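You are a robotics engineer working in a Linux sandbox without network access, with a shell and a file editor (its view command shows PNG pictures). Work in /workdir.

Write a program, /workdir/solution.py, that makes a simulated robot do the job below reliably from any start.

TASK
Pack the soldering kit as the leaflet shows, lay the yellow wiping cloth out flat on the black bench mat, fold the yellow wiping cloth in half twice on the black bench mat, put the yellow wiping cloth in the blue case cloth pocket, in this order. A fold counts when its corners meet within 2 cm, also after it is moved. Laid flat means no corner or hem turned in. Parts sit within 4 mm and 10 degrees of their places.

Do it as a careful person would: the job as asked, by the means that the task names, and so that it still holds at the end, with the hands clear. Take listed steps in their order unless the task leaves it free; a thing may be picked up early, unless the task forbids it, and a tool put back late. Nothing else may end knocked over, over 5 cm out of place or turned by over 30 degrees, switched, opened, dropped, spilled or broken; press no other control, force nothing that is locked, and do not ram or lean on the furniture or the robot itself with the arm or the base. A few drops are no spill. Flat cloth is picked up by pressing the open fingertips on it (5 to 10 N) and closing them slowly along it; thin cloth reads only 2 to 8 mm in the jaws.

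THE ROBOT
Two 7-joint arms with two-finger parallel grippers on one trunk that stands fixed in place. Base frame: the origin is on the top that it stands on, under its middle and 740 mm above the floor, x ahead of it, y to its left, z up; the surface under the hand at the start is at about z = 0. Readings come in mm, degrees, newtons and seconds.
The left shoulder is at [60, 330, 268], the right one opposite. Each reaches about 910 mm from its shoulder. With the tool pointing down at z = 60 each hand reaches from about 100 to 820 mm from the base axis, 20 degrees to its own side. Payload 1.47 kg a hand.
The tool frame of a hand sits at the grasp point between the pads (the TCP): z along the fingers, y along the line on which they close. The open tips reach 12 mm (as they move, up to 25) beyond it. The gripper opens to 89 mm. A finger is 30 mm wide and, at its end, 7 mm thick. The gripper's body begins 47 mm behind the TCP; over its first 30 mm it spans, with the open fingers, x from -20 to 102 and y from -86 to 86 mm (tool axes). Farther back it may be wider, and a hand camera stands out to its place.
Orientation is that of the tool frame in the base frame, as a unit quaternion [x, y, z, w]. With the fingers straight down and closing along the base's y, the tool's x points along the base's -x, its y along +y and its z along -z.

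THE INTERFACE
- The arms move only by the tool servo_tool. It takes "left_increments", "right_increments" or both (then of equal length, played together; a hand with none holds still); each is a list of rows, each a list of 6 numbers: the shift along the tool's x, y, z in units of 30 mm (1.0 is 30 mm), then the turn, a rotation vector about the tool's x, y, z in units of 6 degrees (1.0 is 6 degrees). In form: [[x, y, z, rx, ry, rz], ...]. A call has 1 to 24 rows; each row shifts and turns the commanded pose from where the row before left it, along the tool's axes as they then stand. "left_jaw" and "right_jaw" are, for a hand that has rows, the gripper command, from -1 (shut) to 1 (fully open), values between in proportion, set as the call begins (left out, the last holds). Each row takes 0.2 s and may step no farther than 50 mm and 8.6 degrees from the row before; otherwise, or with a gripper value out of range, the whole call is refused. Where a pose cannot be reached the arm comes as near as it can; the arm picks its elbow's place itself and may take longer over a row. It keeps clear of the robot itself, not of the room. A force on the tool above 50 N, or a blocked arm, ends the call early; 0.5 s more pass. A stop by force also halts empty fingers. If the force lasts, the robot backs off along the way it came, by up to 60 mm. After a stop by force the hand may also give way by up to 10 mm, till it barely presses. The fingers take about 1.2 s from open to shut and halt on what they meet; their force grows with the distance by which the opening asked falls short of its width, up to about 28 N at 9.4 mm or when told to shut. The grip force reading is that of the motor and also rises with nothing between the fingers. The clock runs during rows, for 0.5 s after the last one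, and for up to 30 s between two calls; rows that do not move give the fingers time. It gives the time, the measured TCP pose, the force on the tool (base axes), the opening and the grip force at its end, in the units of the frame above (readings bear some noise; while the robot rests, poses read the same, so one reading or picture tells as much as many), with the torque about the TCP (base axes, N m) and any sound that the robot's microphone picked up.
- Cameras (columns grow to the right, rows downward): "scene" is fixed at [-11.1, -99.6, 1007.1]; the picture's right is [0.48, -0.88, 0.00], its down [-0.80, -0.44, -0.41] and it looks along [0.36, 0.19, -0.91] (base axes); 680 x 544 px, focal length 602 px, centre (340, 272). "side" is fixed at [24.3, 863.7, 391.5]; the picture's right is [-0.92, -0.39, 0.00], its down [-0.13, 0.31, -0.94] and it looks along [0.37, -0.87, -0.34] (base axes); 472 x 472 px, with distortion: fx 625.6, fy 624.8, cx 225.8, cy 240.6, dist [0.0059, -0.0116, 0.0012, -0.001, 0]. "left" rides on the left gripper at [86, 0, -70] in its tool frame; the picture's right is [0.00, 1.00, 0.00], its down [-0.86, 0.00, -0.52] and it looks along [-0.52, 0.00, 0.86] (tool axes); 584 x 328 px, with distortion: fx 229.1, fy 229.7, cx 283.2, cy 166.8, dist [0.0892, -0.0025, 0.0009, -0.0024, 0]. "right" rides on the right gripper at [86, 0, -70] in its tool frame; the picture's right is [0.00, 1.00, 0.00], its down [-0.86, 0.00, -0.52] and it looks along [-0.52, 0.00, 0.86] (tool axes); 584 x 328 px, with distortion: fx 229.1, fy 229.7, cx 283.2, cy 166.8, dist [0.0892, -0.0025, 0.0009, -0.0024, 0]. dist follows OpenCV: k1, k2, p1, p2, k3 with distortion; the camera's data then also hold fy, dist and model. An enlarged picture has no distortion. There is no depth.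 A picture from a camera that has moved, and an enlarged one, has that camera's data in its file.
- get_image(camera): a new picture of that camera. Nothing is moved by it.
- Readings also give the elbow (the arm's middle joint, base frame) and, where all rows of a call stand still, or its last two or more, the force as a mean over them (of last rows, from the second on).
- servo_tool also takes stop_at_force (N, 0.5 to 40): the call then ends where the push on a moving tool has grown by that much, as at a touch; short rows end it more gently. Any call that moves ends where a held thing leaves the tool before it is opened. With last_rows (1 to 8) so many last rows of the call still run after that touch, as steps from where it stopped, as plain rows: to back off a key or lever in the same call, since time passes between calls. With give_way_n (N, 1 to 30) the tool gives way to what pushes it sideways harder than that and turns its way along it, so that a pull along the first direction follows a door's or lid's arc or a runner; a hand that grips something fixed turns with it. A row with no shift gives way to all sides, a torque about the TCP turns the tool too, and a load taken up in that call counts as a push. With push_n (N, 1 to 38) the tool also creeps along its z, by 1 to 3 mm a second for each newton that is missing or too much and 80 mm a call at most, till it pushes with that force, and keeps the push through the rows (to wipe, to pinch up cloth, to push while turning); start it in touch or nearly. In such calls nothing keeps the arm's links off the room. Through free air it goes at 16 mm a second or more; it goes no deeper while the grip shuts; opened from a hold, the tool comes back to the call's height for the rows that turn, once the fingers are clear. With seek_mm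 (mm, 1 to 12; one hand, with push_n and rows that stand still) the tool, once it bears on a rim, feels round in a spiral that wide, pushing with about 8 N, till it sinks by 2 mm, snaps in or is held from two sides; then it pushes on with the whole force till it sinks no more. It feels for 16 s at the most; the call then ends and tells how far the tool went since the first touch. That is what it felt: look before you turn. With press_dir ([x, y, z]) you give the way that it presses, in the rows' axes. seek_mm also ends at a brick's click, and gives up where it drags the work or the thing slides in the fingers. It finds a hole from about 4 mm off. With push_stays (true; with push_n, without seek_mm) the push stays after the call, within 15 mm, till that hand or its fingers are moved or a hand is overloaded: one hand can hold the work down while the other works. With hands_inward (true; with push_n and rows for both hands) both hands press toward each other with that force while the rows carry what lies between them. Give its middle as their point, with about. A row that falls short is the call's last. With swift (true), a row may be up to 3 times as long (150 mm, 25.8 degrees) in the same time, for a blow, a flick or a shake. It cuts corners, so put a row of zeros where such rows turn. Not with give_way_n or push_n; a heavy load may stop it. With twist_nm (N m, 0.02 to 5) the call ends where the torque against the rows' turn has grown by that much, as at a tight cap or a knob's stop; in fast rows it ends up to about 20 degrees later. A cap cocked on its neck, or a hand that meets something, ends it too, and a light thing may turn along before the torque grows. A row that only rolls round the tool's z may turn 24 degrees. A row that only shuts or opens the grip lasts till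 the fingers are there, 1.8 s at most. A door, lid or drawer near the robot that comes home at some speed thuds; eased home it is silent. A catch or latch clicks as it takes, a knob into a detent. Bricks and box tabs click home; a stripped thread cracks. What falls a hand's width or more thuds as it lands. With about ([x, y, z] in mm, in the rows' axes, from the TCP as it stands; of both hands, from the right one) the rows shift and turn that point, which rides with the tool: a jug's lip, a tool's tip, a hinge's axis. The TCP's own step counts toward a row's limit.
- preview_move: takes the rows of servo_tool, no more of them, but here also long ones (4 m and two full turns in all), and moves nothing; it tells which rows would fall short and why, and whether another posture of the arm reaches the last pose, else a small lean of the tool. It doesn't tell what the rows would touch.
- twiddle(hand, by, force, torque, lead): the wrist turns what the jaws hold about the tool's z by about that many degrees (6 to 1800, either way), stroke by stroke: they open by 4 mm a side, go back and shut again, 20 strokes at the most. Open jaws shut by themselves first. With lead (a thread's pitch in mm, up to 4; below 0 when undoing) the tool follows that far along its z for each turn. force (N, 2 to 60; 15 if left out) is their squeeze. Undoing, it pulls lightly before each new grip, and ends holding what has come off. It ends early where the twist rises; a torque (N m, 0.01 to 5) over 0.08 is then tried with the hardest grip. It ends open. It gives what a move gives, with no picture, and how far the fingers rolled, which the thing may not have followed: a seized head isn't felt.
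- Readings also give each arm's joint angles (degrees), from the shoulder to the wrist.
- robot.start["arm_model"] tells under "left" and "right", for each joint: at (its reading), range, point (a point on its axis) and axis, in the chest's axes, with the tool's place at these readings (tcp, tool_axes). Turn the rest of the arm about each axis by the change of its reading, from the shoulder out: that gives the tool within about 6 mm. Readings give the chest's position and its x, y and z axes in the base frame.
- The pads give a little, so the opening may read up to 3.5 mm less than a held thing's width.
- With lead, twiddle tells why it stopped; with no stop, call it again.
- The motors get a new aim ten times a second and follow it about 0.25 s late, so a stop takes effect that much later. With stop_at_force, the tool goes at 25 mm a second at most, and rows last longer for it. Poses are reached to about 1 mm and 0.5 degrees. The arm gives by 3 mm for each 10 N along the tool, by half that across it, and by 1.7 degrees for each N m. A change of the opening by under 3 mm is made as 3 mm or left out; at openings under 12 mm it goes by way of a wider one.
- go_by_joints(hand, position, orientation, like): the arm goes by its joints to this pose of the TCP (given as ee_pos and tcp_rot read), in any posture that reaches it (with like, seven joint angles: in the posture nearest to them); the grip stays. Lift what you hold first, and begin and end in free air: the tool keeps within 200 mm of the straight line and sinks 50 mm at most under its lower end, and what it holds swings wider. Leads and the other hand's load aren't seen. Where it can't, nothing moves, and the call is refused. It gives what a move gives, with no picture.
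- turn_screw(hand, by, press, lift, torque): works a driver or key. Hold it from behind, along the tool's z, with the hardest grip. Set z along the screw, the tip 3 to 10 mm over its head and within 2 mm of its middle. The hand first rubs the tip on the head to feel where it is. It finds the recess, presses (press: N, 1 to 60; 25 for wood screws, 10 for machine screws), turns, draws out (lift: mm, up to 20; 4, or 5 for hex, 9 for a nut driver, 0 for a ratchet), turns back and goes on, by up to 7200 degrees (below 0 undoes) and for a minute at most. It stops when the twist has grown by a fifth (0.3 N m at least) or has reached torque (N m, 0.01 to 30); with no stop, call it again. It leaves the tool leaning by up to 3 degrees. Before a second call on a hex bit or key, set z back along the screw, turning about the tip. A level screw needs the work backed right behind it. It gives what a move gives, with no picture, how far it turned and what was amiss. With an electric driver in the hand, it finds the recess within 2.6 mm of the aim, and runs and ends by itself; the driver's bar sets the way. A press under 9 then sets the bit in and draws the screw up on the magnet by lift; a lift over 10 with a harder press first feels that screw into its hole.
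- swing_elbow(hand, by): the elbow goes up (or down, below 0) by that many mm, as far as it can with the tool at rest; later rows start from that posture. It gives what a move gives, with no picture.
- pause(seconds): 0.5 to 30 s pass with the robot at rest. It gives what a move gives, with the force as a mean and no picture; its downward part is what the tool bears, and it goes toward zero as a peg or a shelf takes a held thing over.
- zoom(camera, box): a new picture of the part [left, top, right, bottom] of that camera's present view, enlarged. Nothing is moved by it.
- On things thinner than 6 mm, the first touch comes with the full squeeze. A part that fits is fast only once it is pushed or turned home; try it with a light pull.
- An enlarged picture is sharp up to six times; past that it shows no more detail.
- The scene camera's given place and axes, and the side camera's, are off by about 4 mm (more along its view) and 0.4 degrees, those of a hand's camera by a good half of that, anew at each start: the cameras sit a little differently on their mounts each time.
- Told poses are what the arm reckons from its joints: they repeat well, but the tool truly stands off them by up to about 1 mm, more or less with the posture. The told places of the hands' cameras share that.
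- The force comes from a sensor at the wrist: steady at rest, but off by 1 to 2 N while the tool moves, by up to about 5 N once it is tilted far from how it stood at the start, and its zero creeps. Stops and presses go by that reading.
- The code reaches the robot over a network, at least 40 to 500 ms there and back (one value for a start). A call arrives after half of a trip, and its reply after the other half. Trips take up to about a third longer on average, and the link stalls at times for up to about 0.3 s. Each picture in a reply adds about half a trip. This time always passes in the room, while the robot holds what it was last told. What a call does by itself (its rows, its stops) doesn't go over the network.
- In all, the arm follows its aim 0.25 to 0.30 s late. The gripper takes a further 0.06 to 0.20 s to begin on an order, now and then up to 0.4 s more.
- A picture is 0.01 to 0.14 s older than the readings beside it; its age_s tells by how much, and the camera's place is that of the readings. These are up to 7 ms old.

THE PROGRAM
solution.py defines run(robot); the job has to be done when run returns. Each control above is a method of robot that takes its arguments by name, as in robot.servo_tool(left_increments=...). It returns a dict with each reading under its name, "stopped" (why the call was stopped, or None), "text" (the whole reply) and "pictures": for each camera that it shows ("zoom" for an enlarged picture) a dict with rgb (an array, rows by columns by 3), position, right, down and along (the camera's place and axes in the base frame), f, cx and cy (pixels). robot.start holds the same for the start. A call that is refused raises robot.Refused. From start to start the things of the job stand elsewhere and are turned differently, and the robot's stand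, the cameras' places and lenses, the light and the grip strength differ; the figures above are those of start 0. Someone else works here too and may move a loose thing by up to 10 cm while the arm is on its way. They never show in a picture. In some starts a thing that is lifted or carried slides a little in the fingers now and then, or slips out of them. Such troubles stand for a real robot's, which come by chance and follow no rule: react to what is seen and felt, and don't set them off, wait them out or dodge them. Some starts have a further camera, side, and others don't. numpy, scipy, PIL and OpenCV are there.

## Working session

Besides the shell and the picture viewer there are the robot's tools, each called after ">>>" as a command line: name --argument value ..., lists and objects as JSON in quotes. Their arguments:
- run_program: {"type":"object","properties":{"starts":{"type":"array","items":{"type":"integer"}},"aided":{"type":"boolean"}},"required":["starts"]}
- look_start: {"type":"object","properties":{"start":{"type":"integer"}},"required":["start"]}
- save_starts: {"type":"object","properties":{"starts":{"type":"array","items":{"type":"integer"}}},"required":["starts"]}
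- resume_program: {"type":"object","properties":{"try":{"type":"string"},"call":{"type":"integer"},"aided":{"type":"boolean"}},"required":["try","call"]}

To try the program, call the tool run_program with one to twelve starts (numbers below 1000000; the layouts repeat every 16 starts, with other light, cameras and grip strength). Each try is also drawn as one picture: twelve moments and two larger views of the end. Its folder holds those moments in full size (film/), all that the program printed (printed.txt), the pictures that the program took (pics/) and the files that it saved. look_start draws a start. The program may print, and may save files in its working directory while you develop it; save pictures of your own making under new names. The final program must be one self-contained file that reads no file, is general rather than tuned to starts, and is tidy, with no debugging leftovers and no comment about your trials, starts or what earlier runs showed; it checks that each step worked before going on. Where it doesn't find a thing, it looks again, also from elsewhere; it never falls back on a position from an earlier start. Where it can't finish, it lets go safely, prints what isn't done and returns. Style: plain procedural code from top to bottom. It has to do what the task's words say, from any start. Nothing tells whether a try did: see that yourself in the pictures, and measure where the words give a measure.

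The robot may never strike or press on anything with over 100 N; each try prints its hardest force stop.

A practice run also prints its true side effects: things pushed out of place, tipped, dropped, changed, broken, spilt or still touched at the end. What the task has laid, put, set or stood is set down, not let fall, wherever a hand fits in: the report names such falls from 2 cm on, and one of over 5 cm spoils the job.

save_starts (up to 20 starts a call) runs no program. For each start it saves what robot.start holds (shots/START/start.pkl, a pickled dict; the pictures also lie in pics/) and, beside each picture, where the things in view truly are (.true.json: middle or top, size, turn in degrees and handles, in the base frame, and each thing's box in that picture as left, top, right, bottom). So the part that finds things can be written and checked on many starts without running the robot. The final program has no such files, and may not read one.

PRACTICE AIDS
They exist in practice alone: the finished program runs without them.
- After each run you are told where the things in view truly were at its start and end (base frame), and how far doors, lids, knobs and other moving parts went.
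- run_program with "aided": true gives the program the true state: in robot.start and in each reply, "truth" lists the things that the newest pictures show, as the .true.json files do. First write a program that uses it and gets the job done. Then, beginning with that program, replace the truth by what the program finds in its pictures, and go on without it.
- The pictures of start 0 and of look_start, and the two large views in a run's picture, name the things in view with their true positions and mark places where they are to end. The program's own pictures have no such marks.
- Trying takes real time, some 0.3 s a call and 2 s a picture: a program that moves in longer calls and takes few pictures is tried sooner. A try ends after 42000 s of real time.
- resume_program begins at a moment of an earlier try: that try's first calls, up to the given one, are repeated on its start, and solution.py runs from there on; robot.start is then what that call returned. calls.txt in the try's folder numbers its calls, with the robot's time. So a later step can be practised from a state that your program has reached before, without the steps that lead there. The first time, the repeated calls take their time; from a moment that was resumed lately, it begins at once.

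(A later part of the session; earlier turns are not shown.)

```bash
cd /workdir && cat src/f_pack.py
```

```text
# ---------------------------------------------------------------- taking a part from one place to another

HOVER = 60
GRIP_MARGIN = 14
RELEASE_MARGIN = 7


def grips(name, lying, tips):
    """The ways to hold a part down to a height on it: the tool's pose in the part's frame, the width and a cost."""
    x, y, _ = PARTS[name]['size']
    if lying:
        choices = [(0, tilt, y, abs(tilt - 67) / 5) for tilt in (67, 75)]
    elif is_round(name):
        choices = [(0, tilt, x, abs(tilt) / 4) for tilt in (0, 12, 28)]
    else:
        choices = [(90, tilt, x, abs(tilt) / 10) for tilt in (0, 20, -20)] + [(0, tilt, y, 5) for tilt in (0, 25)]
    return [(grip_at(name, yaw, tilt, width, tips - 2 * bool(tilt and not lying)), width, cost)
            for yaw, tilt, width, cost in choices]


def grip_at(name, yaw, tilt, width, tips):
    tip, sine, cosine = tip_reach(width), math.sin(math.radians(abs(tilt))), math.cos(math.radians(tilt))
    back = (tip - 9) * sine
    if tilt > 45:
        back = max(back, tip * sine + FINGER_HALF * cosine - (PARTS[name]['size'][0] / 2 - 2))
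    height = tips + tip * cosine + FINGER_HALF * sine
    return pose_of((*(turn('z', yaw) @ [back * np.sign(tilt), 0, height]), yaw, tilt, 0))


def alike(name, pose):
    """The poses in which an upright part looks the same."""
    spins = [0] if is_lying(pose) else range(0, 360, 15 if is_round(name) else 180)
    return [pose @ frame(rotation=turn('z', spin)) for spin in spins]


def with_part(name, grip, width):
    """The hand's boxes and one around the part that it holds."""
    points = apply(np.linalg.inv(grip), hull_of(name))
    return np.concatenate([hand_boxes(width), [[points.min(0), points.max(0)]]])


def arm_cost(hand, goal):
    """How awkward a stance is for the arm."""
    yaw, radius = SIDE[hand] * goal[3], np.linalg.norm(wrist_way(hand, goal))
    if not -25 < yaw < 250:
        return math.inf
    return max(0, 10 - yaw) / 15 + max(0, yaw - 110) / 60 + max(0, radius - 640) / 12 + max(0, 190 - radius) / 25


def roomy(poses, grip, width, points):
    """Those of a part's poses that leave room for the hand, each with a cost for how little."""
    boxes = hand_boxes(min(width, FULL_OPENING))
    rooms = [min(gap(frame((0, 0, lift)) @ pose @ grip, boxes, points) for lift in (8, 35)) for pose in poses]
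    return [(pose, 12 * max(0, 1 - room / 12) ** 2) for pose, room in zip(poses, rooms) if room > 1.5]


def plan_transfer(job, name, targets, holds, rim, limit):
    """Chooses a hand, a hold and routes that take a part to one of the targets, over a rim of some height."""
    part = levelled(name, job['parts'][name])
    points = obstacles(job, but=name)
    options = []
    for grip, width, grip_cost in holds:
        starts = roomy(alike(name, part), grip, width + GRIP_MARGIN, points)
        ends = roomy(targets, grip, width + RELEASE_MARGIN, points[points[:, 2] > rim])
        for hand, (start, start_cost), (target, end_cost) in itertools.product(HANDS, starts, ends):
            pick, place = stance_of(start @ grip, hand), stance_of(target @ grip, hand)
            cost = (grip_cost + start_cost + end_cost + arm_cost(hand, pick) + arm_cost(hand, place)
                    + abs(pick[3] - place[3]) / 150 + (stance(job, hand)[2] > 350)
                    + 4 * sum(np.abs(pick - failed).max() < 20 for failed in job['failed picks']))
            if place[4] > 45:
                cost += 4 * (1 + pose_of(place)[1, 2] * SIDE[hand])
            options.append(dict(cost=cost, hand=hand, grip=grip, width=width, pick=pick, place=place, target=target,
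                                rise=rim - apply(target, hull_of(name))[:, 2].min() + 14))
    options = sorted((plan for plan in options if plan['cost'] < limit), key=lambda plan: plan['cost'])
    for hand in dict.fromkeys(plan['hand'] for plan in options):
        park(job, [other(hand)])
        plan = first_workable(job, name, [plan for plan in options if plan['hand'] == hand])
        if plan:
            log(name, hand, round(plan['cost'], 1), plan['pick'], plan['place'], [round(way[2]) for way in plan['carry']])
            return plan
    log('NO WAY', name, len(options))
    return None


def first_workable(job, name, options):
    """The first of one hand's options that its arm can carry out, with its routes."""
    approaches, beyond = {}, set()
    vias = apply(job['case'], [(x, -CASE_HALF[1] - 45, 0) for x in (-140, 60)])[:, :2]
    for plan in options:
        hand, pick, place = plan['hand'], plan['pick'], plan['place']
        start, end = [tuple(np.round(each)) for each in (pick, place)]
        if end in beyond or len(beyond) + len(approaches) > 12:
            continue
        if start not in approaches:
            boxes = hand_boxes(min(plan['width'] + GRIP_MARGIN, FULL_OPENING))
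            ways = routes(hand, stance(job, hand), pick + HOVER * UP, boxes, obstacles(job))
            approaches[start] = first_in_reach(job, hand, ways, after=[pick])
        if approaches[start]:
            boxes = with_part(name, plan['grip'], plan['width'])
            ways = routes(hand, pick, place + plan['rise'] * UP, boxes, obstacles(job, but=name), vias)
            carry = first_in_reach(job, hand, ways, [*approaches[start], pick], [place])
            if carry:
                return {**plan, 'approach': approaches[start], 'carry': carry}
            beyond.add(end)
    return None


def close_view(job, hand, name, pose):
    size = np.array(PARTS[name]['size'])
    return take(job, hand, block_around(pose, size[:2] / 2 + 14, size[2]))


def holds(job, plan):
    return -8 < opening(job, plan['hand']) - plan['width'] < 3


def pick_up(job, name, plan):
    """Goes to the part, looks at it once more and grips it. Returns whether it is held."""
    hand, width = plan['hand'], plan['width']
    spread = min(width + GRIP_MARGIN, FULL_OPENING)
    set_jaws(job, [hand], spread)
    if not go_along(job, hand, plan['approach']):
        return False
    view = take(job, hand)
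    if not track(job, view, name):
        survey_parts(job, loose(job))
        return False
    for each in loose(job):
        if each != name:
            track(job, view, each, least=.65)
    part = min(alike(name, levelled(name, job['parts'][name])),
               key=lambda pose: np.abs(pose @ plan['grip'] - pose_of(plan['pick']))[:3, :3].sum())
    pick = stance_of(part @ plan['grip'], hand)
    room = gap(pose_of(pick + 8 * UP), hand_boxes(spread), obstacles(job, but=name))
    if np.abs(pick - plan['pick']).max() > 15 or room < .5 or not go_along(job, hand, [pick + (HOVER - 5) * UP]):
        return False
    stopped = move(job, {hand: pick}, stop_at_force=6)
    there, sure = refit(close_view(job, hand, name, part), name, part, 5)
    log('  before grip', bool(stopped), sure, (there - part)[:3, 3])
    if not stopped and arrived(job, {hand: pick}) and sure > .2 and np.linalg.norm((there - part)[:3, 3]) < 4:
        set_jaws(job, [hand], width - 11)
        if holds(job, plan):
            part[:2, 3] = (tool(job, hand) @ np.linalg.inv(plan['grip']))[:2, 3]
            fitted, sure = refit(close_view(job, hand, name, part), name, part, 2.5)
            log('  gripped', sure, np.linalg.inv(part)[:3] @ fitted[:, 3], opening(job, hand))
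            plan['rest'] = fitted if sure > .3 else part
            plan['grip'] = np.linalg.inv(plan['rest']) @ tool(job, hand)
            return True
        set_jaws(job, [hand], spread)
    move(job, {hand: pick + HOVER * UP})
    return False


def fetch(job, name, plan):
    """Picks a part up and carries it over its target. Returns whether it is held there."""
    hand = plan['hand']
    if not pick_up(job, name, plan):
        log('  not picked', job['reading']['stopped'], opening(job, hand))
        job['failed picks'].append(plan['pick'])
        return False
    lifted = stance(job, hand)
    lifted[2] = plan['carry'][0][2]
    if go_along(job, hand, [lifted, *plan['carry'][1:]], 150) and holds(job, plan):
        return True
    give_up(job, name, plan)
    return False


def let_go(job, hands):
    """Lowers whatever these hands still hold till it rests, and opens them."""
    for hand in hands:
        if opening(job, hand) > 1.2 and job['reading'][hand + '_grasp_force'] > 8:
            here = stance(job, hand)
            move(job, {hand: here + (25 - here[2]) * UP}, stop_at_force=4)
            set_jaws(job, [hand], opening(job, hand) + GRIP_MARGIN)
            lift_off(job, [hand])


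def give_up(job, name, plan):
    """Sets a part back where it was taken from or else down where it is, and looks where one that has fallen lies."""
    hand = plan['hand']
    log('LOST', name, opening(job, hand), stance(job, hand))
    job['failed picks'].append(plan['pick'])
    if holds(job, plan):
        above = stance_of(plan['rest'] @ plan['grip'], hand) + 25 * UP
        boxes = with_part(name, plan['grip'], plan['width'])
        way = first_in_reach(job, hand, routes(hand, stance(job, hand), above, boxes, obstacles(job, but=name)))
        if way and go_along(job, hand, way, 150):
            return set_down(job, name, plan, plan['rest'])
    let_go(job, [hand])
    job['dropped'].add(name)
    survey_parts(job, loose(job))


def creep(job, hand, goal, force):
    """Goes slowly to a stance, till the hand meets something."""
    here = stance(job, hand)
    count = math.ceil(np.linalg.norm((goal - here)[:3]) / 2 + .01)
    return follow(job, {hand: np.linspace(here, goal, count + 1)[1:]}, stop_at_force=force)


def set_down(job, name, plan, pose):
    hand = plan['hand']
    creep(job, hand, stance_of(pose @ plan['grip'], hand) - 6 * UP, 4)
    let_part_go(job, name, plan, pose)


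def let_part_go(job, name, plan, pose):
    """Opens the fingers a little and draws them off a part that rests in this pose."""
    hand = plan['hand']
    set_jaws(job, [hand], plan['width'] + RELEASE_MARGIN)
    job['parts'][name] = pose
    here = stance(job, hand)
    if here[4] > 45:
        away = np.r_[-45 * tool(job, hand)[:3, 2], 0, 0, 0]
    else:
        away = (apply(pose, hull_of(name))[:, 2].max() + 15 - here[2] + tip_reach(plan['width'])) * UP
    move(job, {hand: here + away}, 100)


def free_poses(job, name, rotations):
    """The poses of a part on the mat, in these rotations, that keep it farthest from other things."""
    spots = apply(job['mat'], lattice(range(-60, 61, 15), range(-90, 121, 15), [MAT_TOP]))
    poses = np.array([frame(spot) @ resting(name, rotation) for spot in spots for rotation in rotations])
    axes = poses[:, None, :2, 3] + np.linspace(0, PARTS[name]['size'][2], 5)[:, None] * poses[:, None, :2, 2]
    rooms = KDTree(obstacles(job, but=name)[:, :2]).query(axes)[0].min(1)
    return [poses[best] for best in np.argsort(-rooms)[:24] if rooms[best] > rooms.max() - 10]


def shift(job, name):
    """Moves a part to a free place on the mat and, if it has tipped over, stands it up. Returns whether there is a way."""
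    x, _, z = PARTS[name]['size']
    lying = is_lying(job['parts'][name])
    if is_brush(name):
        choices, headings = [(grip_at(name, 0, 90, x, 30), x, 0)], (120, 150, 180)
    else:
        choices, headings = grips(name, lying, max(z / 2 - 20, 1) if lying else PARTS[name]['tips']), range(0, 360, 15)
    rotations = [turn('z', each) @ postures(name, False)[0] for each in headings]
    targets = [levelled(name, pose) for pose in free_poses(job, name, rotations)]
    plan = plan_transfer(job, name, targets, choices, MAT_TOP, math.inf)
    if plan and fetch(job, name, plan):
        set_down(job, name, plan, plan['target'])
    return plan is not None


# ---------------------------------------------------------------- packing the kit

# For each try at a recess: which of the grips that the picture allows to go by, and the offsets to feel at.
PROBES = ((0, [(0, 0), (1.6, 0), (-1.6, 0)]), (1, [(0, 0), (0, 1.5), (0, -1.5)]), (0, [(0, 0), (3.2, 0), (-3.2, 0)]))


def measure_in_hand(job, name, plan):
    """The tool's pose in the held part's frame if the part has stayed put, and if it has slid; the likelier first."""
    hand, grip = plan['hand'], plan['grip']
    expected = tool(job, hand) @ np.linalg.inv(grip)
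    view = close_view(job, hand, name, expected)
    across = unit(grip[:3, 1] * [1, 1, 0])
    pads = frame(apply(grip, (0, 0, 8)), np.column_stack([np.cross(across, [0, 0, 1]), across, [0, 0, 1]]))
    sideways, highest = (np.arange(-6, 6.1), 7) if is_brush(name) else ([-.5, 0, .5], 2)
    slides = lattice(sideways, [-.6, 0, .6], np.arange(-11, highest + .1), [0], np.arange(-8, 8.1), [0])
    poses = expected @ pads @ nudge(slides) @ np.linalg.inv(pads)
    matches, sizes = outline_match(view, name, expected, poses), np.abs(slides) @ [1.5, 0, .5, 0, 1, 0]
    merits = matches - .03 * np.sqrt(sizes + 1)
    stayed, slid = np.where(sizes < 1.6, merits, -1).argmax(), merits.argmax()
    log('  in hand', matches[stayed], slides[stayed][[0, 2, 4]], matches[slid], slides[slid][[0, 2, 4]])
    order = [slid, stayed] if matches[slid] > matches[stayed] + .075 else [stayed, slid]
    return np.linalg.inv(poses[order]) @ tool(job, hand)


def lower_in(job, hand, goal, depth, offsets):
    """Feels for the recess at these offsets from a stance that lies depth below its rim, and goes in."""
    for offset in offsets:
        aim = goal + np.r_[turn('z', goal[3])[:2, :2] @ offset, 0, 0, 0, 0]
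        if move(job, {hand: aim + (depth + 5) * UP}, 60) or not arrived(job, {hand: aim + (depth + 5) * UP}):
            return False
        if not creep(job, hand, aim + max(depth - 6, 0) * UP, 3):
            stopped = move(job, {hand: aim}, stop_at_force=7)
            log('  lowered', offset, bool(stopped), stance(job, hand) - aim)
            if stance(job, hand)[2] < aim[2] + depth / 4:
                return True
        log('  rim', offset, stance(job, hand) - aim - depth * UP, job['reading'][hand + '_force'], job['reading'][hand + '_ft_torque'])
        move(job, {hand: np.r_[stance(job, hand)[:2], aim[2] + depth + 5, aim[3:]]}, 60)
    return False


def put_in(job, name, plan):
    """Lines the held part up with its recess, lowers it and lets go. Returns whether it went in."""
    hand = plan['hand']
    target = np.linalg.inv(plan['case']) @ plan['target']
    for choice, offsets in PROBES:
        grip = measure_in_hand(job, name, plan)[choice]
        job['parts'][name] = tool(job, hand) @ np.linalg.inv(grip)
        case = track_case(job, take(job, hand), hand)
        case = job['case'] if case is None else case
        goal = stance_of(case @ target @ grip, hand)
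        tips = apply(pose_of(goal), box_corners(hand_boxes(plan['width'] + RELEASE_MARGIN)[[0, 3]]))[..., 2].min()
        short = max(0, foam_top(name) + case[2, 3] + 3 - tips)
        above = np.r_[goal[:2], stance(job, hand)[2], goal[3:]]
        went_in = lower_in(job, hand, goal + short * UP, foam_top(name) - CASE_FLOOR - short, offsets)
        if not holds(job, plan):
< truncated lines 303-324 >
...)), name)


def nearest_loose(job, name):
    own = apply(job['parts'][name], surface(name))
    others = [each for each in loose(job) if each != name and each in job['parts']]
    return min(others, default=name, key=lambda each: np.linalg.norm(
        own[:, None] - apply(job['parts'][each], surface(each)), axis=2).min())


def pack_part(job, name):
    job['failed picks'] = []
    for attempt in range(14):
        if name not in job['parts'] and survey_parts(job, [name]):
            continue
        lying, plan = is_lying(job['parts'][name]), None
        if lying == is_brush(name):
            targets = alike(name, seat(name, job['case']))
            plan = plan_transfer(job, name, targets, grips(name, lying, PARTS[name]['tips']), foam_top(name), 15 + attempt)
        if plan is None:
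            if not shift(job, name) and not shift(job, nearest_loose(job, name)):
                survey_parts(job, loose(job))
            continue
        plan['case'] = job['case']
        if not fetch(job, name, plan):
            continue
        if not put_in(job, name, plan):
            give_up(job, name, plan)
            survey_parts(job, [name])
        elif is_packed(job, name, plan['hand']):
            job['packed'].append(name)
            return
        else:
            job['dropped'].add(name)
            del job['parts'][name]
    raise Unfinished(f'the {name} is not packed')


def pack_kit(job):
    survey_case(job)
    log('case', job['case'][:3, 3], heading(job['case']), [m[:3, 3] for m in job['mounts'].values()])
    log('missing', survey_parts(job, list(PARTS)))
    for name in PARTS:
        pack_part(job, name)
```

```bash
cd /workdir && diff bak/src_038/g_cloth.py src/g_cloth.py | grep '^<' | cut -c3- | head -150; nproc; ls runs | tail -40 | tr '\n' ' '
```

```text
def cloth_mask(view):
    """The pixels that have the hue of most of the yellow in a view; this leaves out yellowish wood."""
    yellow = mask(view, 'yellow') > .5
    hue = cv2.cvtColor(view['rgb'], cv2.COLOR_RGB2HSV)[..., 0]
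    return (yellow & (np.abs(hue - np.median(hue[yellow] if yellow.any() else 0)) < 5.5)).astype(np.float32)


    """The rim of the largest yellow patch in a view, or None."""
    plan = bench_map(view, cloth_mask(view), BENCH_CORNER, tuple(BENCH_SIZE // 2), 2, 5) > .5
        plan = cv2.morphologyEx(plan.astype(np.uint8), operation, np.ones((3, 3)))
    if rim is None or cv2.contourArea(rim) < 1500:
        return None
    rim = rim[:, 0, ::-1] * 2.0 + BENCH_CORNER
    return apply(np.linalg.inv(job['mat']), np.c_[rim, np.zeros(len(rim))])[:, :2]
    near = side[np.argsort(np.abs(np.linalg.norm(side - side[0], axis=1) - inset))[:14]]
    """The middle of the side between two corners, and the way into the cloth square to that side."""
    place = hem_at(rim, first, second, side_length(rim, first, second) / 2)[0]
def lift_off(job, hands):
    move(job, {hand: stance(job, hand) + 140 * UP for hand in hands}, 180)


def drag(job, place, way):
    hand = min(HANDS, key=lambda each: abs(np.linalg.norm(stretch(each, off_mat(job, place, 0))) - 450))
    if come_over(job, {hand: tips_at(job, hand, place, 8, yaw)}, 0):
def lift_pinch(job, hands):
    """Tightens a slack pinch and lifts it a little. Returns whether each hand holds cloth."""
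    log('  pinched', len(slack), [(opening(job, hand), job['reading'][hand + '_grasp_force']) for hand in hands])
def pinch_hems(job, hems, yaws, layers, width):
    """With one finger on the cloth and one beside it, each hand gathers a hem. Returns whether all hold it."""
    outside = 3.5 + .7 * layers
    goals = {hand: tips_at(job, hand, place + (width / 2 - outside) * inward, 4 + 2 * layers,
                           yaw_along(inward, yaws[hand]), width, -slant * inward)
             for hand, (place, inward) in hems.items()}
    if not come_over(job, goals, width):
    hold_still(job, hems, 3, push_n=8)
    steps = {hand: np.r_[job['mat'][:3, :2] @ inward * (width / 2 - 3) / 3, 0, 0, V['roll'] * (layers > 1) / 3] for hand, (_, inward) in hems.items()}
    follow(job, {hand: stance(job, hand) + np.outer([1, 2, 3], steps[hand]) for hand in hems}, push_n=8, **jaws(hems, 0))
    return lift_pinch(job, hems)
    if not come_over(job, {hand: tips_at(job, hand, place, 7, yaws[hand], width) for hand, place in places.items()}, width):
        return False
    hold_still(job, places, 3, push_n=7)
    hold_still(job, places, 3, push_n=7, **jaws(places, 0))
    return lift_pinch(job, places)
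def hang_and_lay(job, rim, width):
    """Lifts the cloth by its far corners till it hangs, and lays it down from its near hem on."""
    hems = {'left': hem_at(rim, FAR_LEFT, FAR_RIGHT, 18), 'right': hem_at(rim, FAR_RIGHT, FAR_LEFT, 18)}
    y, hang = (left[1] + right[1]) / 2, CLOTH_DEPTH - 27
    if (pinch_hems(job, hems, INWARD, 1, width)
            and sweep(job, [(4, at(68, y, 110)), (7, at(-12, y, hang + 35)), (6, at(-42, 0, hang + 35)),
                            (5, at(-150, 0, hang + 25)), (2, at(-150, 0, hang + 20))])
            and sweep(job, [(2, at(-140, 0, hang - 3)), (12, at(54, 0, 50)), (5, at(109, 0, 20))])):
        release(job, at(119, 0, 20, 60), 60)
    sides = ((NEAR_RIGHT, NEAR_LEFT, CLOTH_WIDTH), (FAR_LEFT, FAR_RIGHT, CLOTH_WIDTH - 4),
             (FAR_LEFT, NEAR_LEFT, CLOTH_DEPTH - 14), (FAR_RIGHT, NEAR_RIGHT, CLOTH_DEPTH - 14))
        drag(job, corners[corner] + inside, (lack + 10) * way)
    sides = [side_length(rim, corner, (corner + 1) % 4) for corner in range(4)]
    return is_on_mat(rim) and share_of(rim) > .955 and (sides > np.tile([CLOTH_WIDTH - 12, CLOTH_DEPTH - 23], 2)).all()
    for width in (38, 36, 40, 34):
        hang_and_lay(job, spread_far_hem(job, rim), width)
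    corners, places = corners_of(rim), {}
    for hand, corner in (('left', NEAR_LEFT), ('right', NEAR_RIGHT)):
        x = corners[corner, 0] + CLOTH_DEPTH / 2 - 2 - SIDE[hand] * 2.6 * V['phi']
        places[hand] = np.array([x, SIDE[hand] * ((SIDE[hand] * rim[np.abs(rim[:, 0] - x) < 12, 1]).max() - 19)])
    hang, x, y = (CLOTH_DEPTH - width) / 2, -50, -10
                            (4, at(x, y, hang + 25)), (2, at(x, y, hang + 20))])
            and sweep(job, [(2, at(x + 13, y, hang - 3)), (8, at(x + hang - 18, y, 35)), (4, at(x + hang + 22, y, 12))])):
        release(job, at(x + hang + 37, y, 11, width + 3), width + 3)
def lies_behind(job, hand, place):
    """Whether the hand's camera still shows cloth at a place."""
    view = take(job, hand)
    patch = off_mat(job, place + lattice(range(-9, 10, 3), range(-4, 5, 2)), MAT_TOP + LAYER)
    share = sample(mask(view, 'yellow'), project(view, patch)).mean()
    log('  behind', float(share), truth_cloth(job))
    return share > .5


def holds_both(job, hand):
    """Whether a pinch is shut on two layers. A crease that lies across the jaws is first let slip into line."""
    for extra in (4, 8):
        if opening(job, hand) > 6:
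            set_jaws(job, [hand], opening(job, hand) + extra)
            set_jaws(job, [hand], 0)
            log('  unjam', opening(job, hand), job['reading'][hand + '_grasp_force'], truth_cloth(job, 'right'))
    return 2.7 < opening(job, hand) < 6


def turn_over(job, rim, width):
    """Takes the doubled cloth by its right end and carries that in an arc onto the left end."""
    (start, inward), (end, back) = middle_of(rim, NEAR_RIGHT, FAR_RIGHT), middle_of(rim, NEAR_LEFT, FAR_LEFT)
    def at(place, height, share=1, opened=0):
    first, last = start + (width - 8) * inward, end + (width - 50 + V['short']) * back
                  17 + V['arc'] * abs(math.sin(math.pi * share)) ** 1.3, share)) for share in np.arange(1, 21) / 20]
    if (pinch_hems(job, {'right': (start, inward)}, {'right': 0}, 2, width) and holds_both(job, 'right')
            and not lies_behind(job, 'right', start + 14 * inward) and sweep(job, arc)
            and not log('  held', last, truth_cloth(job, 'right'))):
        opened = at(last + (width / 2 + 1) * way, 14, 1, width + 6)
        sweep(job, [(3, opened), (1, opened)], **jaws(opened, width + 6))
        wall = apply(np.linalg.inv(job['mat']) @ job['case'], (0, -CASE_HALF[1], 0))[1]
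        wipe = min(V['wipe'], wall - last[1] - width - 20)
        sweep(job, [(6, at(last + (width / 2 + 1 + wipe) * way, V['wipez'], 1, width + 6))])
        log('  wiped', wipe, truth_cloth(job, 'right'))
def draw_into_pocket(job, rim, width):
    """Lifts the folded cloth by its last fold, turns it round and draws it over the case's wall into the pocket."""
    place, inward = middle_of(rim, NEAR_RIGHT, FAR_RIGHT)
    def at(x, y, height, opened=0, yaw=180):
        return {'left': tips_at(job, 'left', apply(pocket, (x, y, 0))[:2], height, yaw + heading(pocket), opened)}
    x = apply(np.linalg.inv(pocket), np.r_[place, 0])[0]
    if (pinch_hems(job, {'left': (place, inward)}, {'left': 0}, 4, width)
            and sweep(job, [(8, at(x, -195, 130, 0, 0)), (4, at(x, -190, 175, 0, 0)), (24, at(-30, -190, 175))])
            and not log('  turned', truth_cloth(job, 'left'))
            and sweep(job, [(2, at(-30, -190, 150)), (7, at(-12, -100, 85)), (4, at(-4, -60, 72)), (7, at(0, 20, 62)),
                            (5, at(0, 62, 24))])):
        release(job, at(0, 66, 24, 50), 50)
    for width in (48, 55, 45):
        draw_into_pocket(job, rim, width)
        if (np.abs(local[:, :2]) < [np.ptp(POCKET_X) / 2 + 8, CASE_HALF[1] + 4]).all():
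    job['mat'] = surer((job['mat'], .3), find_mat(take(job, 'scene', block_around(job['mat'], np.add(MAT_HALF, 60), 5)), job['case']))[0]
    rim = lay_flat(job)
    rim = fold(job, rim, turn_over, (V['W2'], V['W3'], 48), (CLOTH_DEPTH / 2, CLOTH_WIDTH / 2))
2
038_start81 038_start88 038_start95 039_start20 040_start125 040_start139 040_start149 040_start175 040_start183 040_start22 040_start41 040_start49 040_start68 040_start8 040_start90 040_start99 041_start1 041_start105 041_start122 041_start139 041_start156 041_start174 041_start191 041_start22 041_start35 041_start52 041_start69 041_start87 042_start103 042_start121 042_start140 042_start159 042_start173 042_start176 042_start19 042_start2 042_start37 042_start56 042_start70 042_start91 
```

```bash
cd /workdir && grep -n -A40 PACKED runs/038_start107/log.txt | cut -c1-230 | tail -28; python3 f3.py 038; cat f3.py
```

```text
71:[1208 368.7 #238] PACKED
72-[1213 368.7 #241] cloth [[-148, -147], [-154, -325], [115, -351], [123, -119]] 0.626 T [[-147, -147, 3], [-154, -326, 1], [119, -353, 1], [124, -118, 4]] 0.64
73-[1326 381.3 #247]   drag right (-8, np.float64(117.86210994324952)) None
74-[1364 389.0 #251]   rewinding right [73.5, -78.9, -41.6, 105.6, -59.7, 130.8, -134.7]
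75-[1375 390.8 #254] cloth [[-124, -123], [-134, -317], [139, -339], [115, -5]] 0.787 T [[-122, -145, 3], [-134, -318, 1], [142, -340, 1], [115, -3, 4]] 0.81
76-[1443 405.1 #261]   pinched 0 [(2.3, 23.0), (2.3, 23.3)]
77-[1597 427.3 #272] cloth [[-138, 172], [-144, -147], [125, -171], [127, 164]] 0.982 T [[-139, 173, 3], [-143, -148, 3], [127, -167, 3], [127, 167, 4]] 0.99
78-[1661 443.9 #279]   drag left [ -0.4 -24.9] None
79-[1677 446.9 #281]   OFF None [ 199.  -361.6  177.5  180.3    0.1    0. ] [ 198.7 -363.2  260.   180.3    0.1    0.2]
80-[1704 453.6 #285] cloth [[-144, 162], [-142, -173], [125, -173], [121, 164]] 0.994 T [[-144, 163, 3], [-142, -172, 3], [128, -167, 3], [122, 166, 3]] 1.0
81-[1851 474.4 #294]   pinched 2 [(2.3, 15.8), (2.3, 16.7)]
82-[2015 494.6 #305] cloth [[-30, 166], [-32, -177], [103, -181], [103, 154]] 0.512 T [[-30, 167, 6], [-35, -168, 12], [-31, -176, 10], [-26, 160, 4]] 0.51
83-[2015 494.6 #305] FOLDED [344.  136.1 336.  134.5]
84-[2170 509.4 #314]   pinched 1 [(3.1, 22.7)]
85-[2176 509.4 #315]   behind 0.08 T [[-33, 161, 8], [-12, -158, 44], [-5, -161, 33], [-26, 160, 5]] 0.46
86-[2256 514.4 #317]   held [ 32. 110.] T [[-34, 161, 7], [-22, 87, 42], [-8, 84, 42], [-26, 160, 5]] 0.26
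87-[2275 516.2 #319]   open T [[-34, 161, 6], [-36, 163, 7], [-36, 148, 9], [-26, 160, 4]] 0.26
88-[2288 518.4 #321]   wiped 30 T [[-34, 161, 5], [-36, 163, 5], [-37, 148, 8], [-26, 160, 3]] 0.26
89-[2316 526.0 #326] cloth [[-36, 160], [-42, -9], [97, -5], [101, 152]] 0.254 T [[-34, 161, 5], [-36, 163, 6], [-36, 148, 9], [-26, 160, 4]] 0.26
90-[2316 526.0 #326] FOLDED [170.1 140.1 158.1 138.2]
91-[2388 540.7 #333]   pinched 0 [(3.6, 22.9)]
92-[2522 549.4 #336]   turned T [[142, 144, 35], [137, 141, 36], [138, 142, 52], [133, 148, 32]] 0.08
93-[2672 568.6 #346] cloth [[45, 420], [45, 258], [179, 264], [175, 436]] 0.247 T [[180, 265, 5], [174, 264, 9], [180, 280, 7], [168, 264, 5]] 0.26
94-[2672 568.6 #346] DONE
038_66   4.0      C( -3 -14  7) D( 11  -7 -1) A( -2  -2 -1) =18 | 3.6   C(  0  13  2) D(-33 -10  6) A( 20   8 -3) =57 
038_69   4.1      C(  3 -14  1) D( 37  -9 -9) A(  5   1 -10) =39 | 11.5  C( 15  19 -1) D( -4  -7 -5) A( 20  -1 -5) =32 
038_77   3.5      C( 21 -18 -3) D( 24  -7 -11) A(  9  -1 -8) =28 | 10.9  C( -8  21  3) D(-20  -7 -4) A(  8   0 -4) =31 
038_81   8.4,3.3,3.5 C( 19  -3  4) D(-10 318 -2) A(-13 327  0) =332 |        X
038_88   [3499 960.0 #688] NOT DONE the olive box is not packed
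038_95   4.9      C(  4  -7  6) D( 11   1 -2) A(  8   9 -1) =18 | 3.6   C(  6  16 -4) D(-43 -19 -3) A(-23 -20 -8) =60 
038_100  3.1      C(  0 -13  3) D(  6  -8 -3) A( -1  -4 -2) =13 | 3.1   C(  2  10  2) D(-21 -20 -1) A( -8 -24  0) =38 
038_102  4.0      C(  7 -16  2) D( 14  -6 -4) A(  0  -8 -4) =18 | 8.0   C(116  69 -41) D( 64  17 -34) A( 12   4  7) =141 
038_107  3.1      C(  0 -15  3) D( 10  -3 -2) A(  2  -2 -1) =16 | 3.6   C(  6  16 -2) D( -6   0 -4) A(  6   1 -4) =20 
038_115  4.4      C(  1  -7  3) D(  5  -1 -4) A(  2   4 -2) =12 | 3.2   C(  3  10  4) D(-21 -15  0) A(-10 -18  2) =35 
038_119  3.1      C( 13   9  0) D(-13 -17  9) A( 10   6 -3) =38 | 9.2   C( 84  52 -46) D( 80  36 -46) A(-12 -33  5) =138 X
038_121  8.8,3.1  C(  3 -10  5) D(-11 -20  5) A( 10  -8 -1) =25 | 8.8   C( 85  40 -38) D( 64  18 -27) A(  3  -2 -1) =101 
import sys,re,glob,numpy as np,itertools
T=lambda l:np.array([list(map(int,c.split(','))) for c in re.findall(r'\[(-?\d+, -?\d+, -?\d+)\]',l.split(' T ')[1])])
D=lambda c:int(round(max(np.linalg.norm(a-b) for a,b in itertools.combinations(c,2))))
def rel(c): return ' '.join('%s(%3d %3d %2d)'%(n,*(c[k]-c[1])) for n,k in (('C',2),('D',3),('A',0)))+' =%2d'%D(c)
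for d in sorted(sum([glob.glob('runs/%s_start*'%r) for r in sys.argv[1:]],[]),key=lambda d:(d[:8],int(d.split('start')[1]))):
    L=[l for l in open(d+'/log.txt').read().split('\n') if l]
    F=[k for k,l in enumerate(L) if 'FOLDED' in l]
    name=d[5:].replace('_start','_').ljust(8)
    if len(F)<2: print(name,[l for l in L if 'rewinding' not in l][-1][:100]); continue
    P=lambda a,b:','.join(re.search(r'\(([\d.]+),',l).group(1) for l in L[a:b] if 'pinched' in l)
    S=lambda a,b:'!'*sum('STOP' in l for l in L[a:b])
    last=[l for l in L[F[1]:] if '] cloth' in l]
    try: print(name,(P(F[0],F[1])+S(F[0],F[1])).ljust(8),rel(T(L[F[1]-1])),'|',(P(F[1],len(L))+S(F[1],len(L))).ljust(5),' | '.join(rel(T(l)) for l in last),'' if any('] DONE' in l for l in L) else 'X')
    except Exception as e: print(name,'?',L[-1][:80])
```

```bash
cd /workdir && grep -n -B14 -m1 'NO WAY solder reel 0' runs/042_start2/log.txt | cut -c1-200; echo; grep -n -B14 -m1 'NO WAY solder reel 0' runs/042_start37/log.txt | cut -c1-200; sed -n 300,326p src/f_pack.py
```

```text
45-[ 847 299.1 #148]   seated 0.63 [-0.4  1.8 18.8] 0.6611142
46-[ 850 299.1 #150] tape spool right 5.0 [423.4  -2.1  37.8 -15.   -0.    0. ] [252.5 258.2  39.8 -15.1  -0.    0. ] [92, 92, 92, 68]
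47-[ 876 314.9 #157]   before grip False 0.85 [-0.6  0.3  0. ]
48-[ 882 317.2 #159]   gripped 0.68 [-0.8 -0.9  0. ] 40.8
49-[ 906 325.7 #164]   in hand 0.786024 [-0.5 -1.   0. ] 0.796915 [ 0.5 -2.   0. ]
50-[ 908 325.7 #165]   case 0.88 [-0.1 -1.3 -1.2]
51-[ 921 331.2 #168]   lowered (0, 0) False [-0.3  0.3  0.1  0.  -0.1  0.1]
52-[ 928 334.0 #171]   seated 0.79 [ 1.8 -0.4 18.2] 0.86426455
53-[ 947 343.7 #176] solder reel left 1.6 [392.1 160.6  43.1  15.   -0.    0. ] [252.6 327.1  45.1  14.9  -0.    0. ] [181, 181, 73]
54-[ 973 357.6 #183]   before grip False 0.88 [-0.6 -0.2  0. ]
55-[ 979 359.9 #185]   gripped 0.82 [-0.5  0.9  0. ] 45.6
56-[ 985 362.6 #186]   OFF stopped in row 7 (left hand): the held thing left the tool; the commanded pose is now the measured one [393.2 159.8 181.   14.8  -0.2   0.1] [392.7 159.5 181.1  14.8  -0.2  
57-[ 985 362.6 #186] LOST solder reel 35.5 [393.2 159.8 181.   14.8  -0.2   0.1]
58-[ 996 367.5 #189]   case 0.92 [ 0.2  2.1 -0.4]
59:[ 999 367.5 #190] NO WAY solder reel 0

37-[ 691 238.1 #124]   seated 0.67 [ 0.9  1.  19.4] 0.6444019
38-[ 695 238.1 #126] tape spool right 5.0 [309.1 -10.3  37.8 -15.   -0.    0. ] [251.7 107.2  39.8  -0.1  -0.    0. ] [80, 80, 80, 68]
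39-[ 732 254.2 #133]   before grip False 0.9 [-0. -0.  0.]
40-[ 739 256.6 #135]   gripped 0.79 [-0.3 -2.8  0. ] 40.5
41-[ 757 263.9 #140]   in hand 0.7915267 [ 0. -1.  0.] 0.7915267 [ 0. -1.  0.]
42-[ 759 263.9 #141]   case 0.94 [ 1.7 -2.3 -0.7]
43-[ 772 269.6 #144]   lowered (0, 0) False [-0.4  0.5 -0.3  0.4 -0.1 -0.1]
44-[ 779 272.4 #147]   seated 0.77 [ 2.2 -1.6 19.1] 0.8757244
45-[ 783 272.4 #149] solder reel right 0.8 [395.5 -10.8  43.1 -15.   -0.    0. ] [251.9 176.1  45.1 -15.1  -0.    0. ] [97, 97, 97, 73]
46-[ 806 286.4 #157]   before grip False 0.82 [-0.4  0.1  0. ]
47-[ 812 288.7 #159]   gripped 0.82 [-0.7 -2.9  0. ] 45.6
48-[ 820 293.3 #161]   OFF stopped in row 9 (right hand): the held thing left the tool; the commanded pose is now the measured one [207.4  24.2  96.3 -15.2  -0.1  -0.1] [203.7  25.3  97.1 -15.1   0.  
49-[ 820 293.3 #161] LOST solder reel 35.7 [207.4  24.2  96.3 -15.2  -0.1  -0.1]
50-[ 836 301.9 #165]   case 0.9 [ 0.1 -0.3 -0.3]
51:[ 839 301.9 #166] NO WAY solder reel 0
        above = np.r_[goal[:2], stance(job, hand)[2], goal[3:]]
        went_in = lower_in(job, hand, goal + short * UP, foam_top(name) - CASE_FLOOR - short, offsets)
        if not holds(job, plan):
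            break
        if went_in:
            let_part_go(job, name, plan, seat(name, job['case']))
            return True
        move(job, {hand: above})
    return False


def sits(job, view, name):
    """Whether a view shows the part in its recess."""
    target = seat(name, job['case'])
    pose, _, support = snap([view], part_edges(name), target, (2, 2, 2, 2, 2, 0), 3.5)
    log('  seated', support, np.linalg.inv(target)[:3] @ pose @ [0, 0, 20, 1], likeness(view, name, pose[None])[0])
    return support > .2 and np.linalg.norm(apply(pose, (0, 0, 20)) - apply(target, (0, 0, 20))) < 8


def is_packed(job, name, hand):
    """Looks at a part that was let go in its recess, if need be a second time from above."""
    if sits(job, take(job, hand), name):
        return True
    park(job)
    return sits(job, take(job, 'scene', block_around(job['parts'][name], (60, 60), 120)), name)
```

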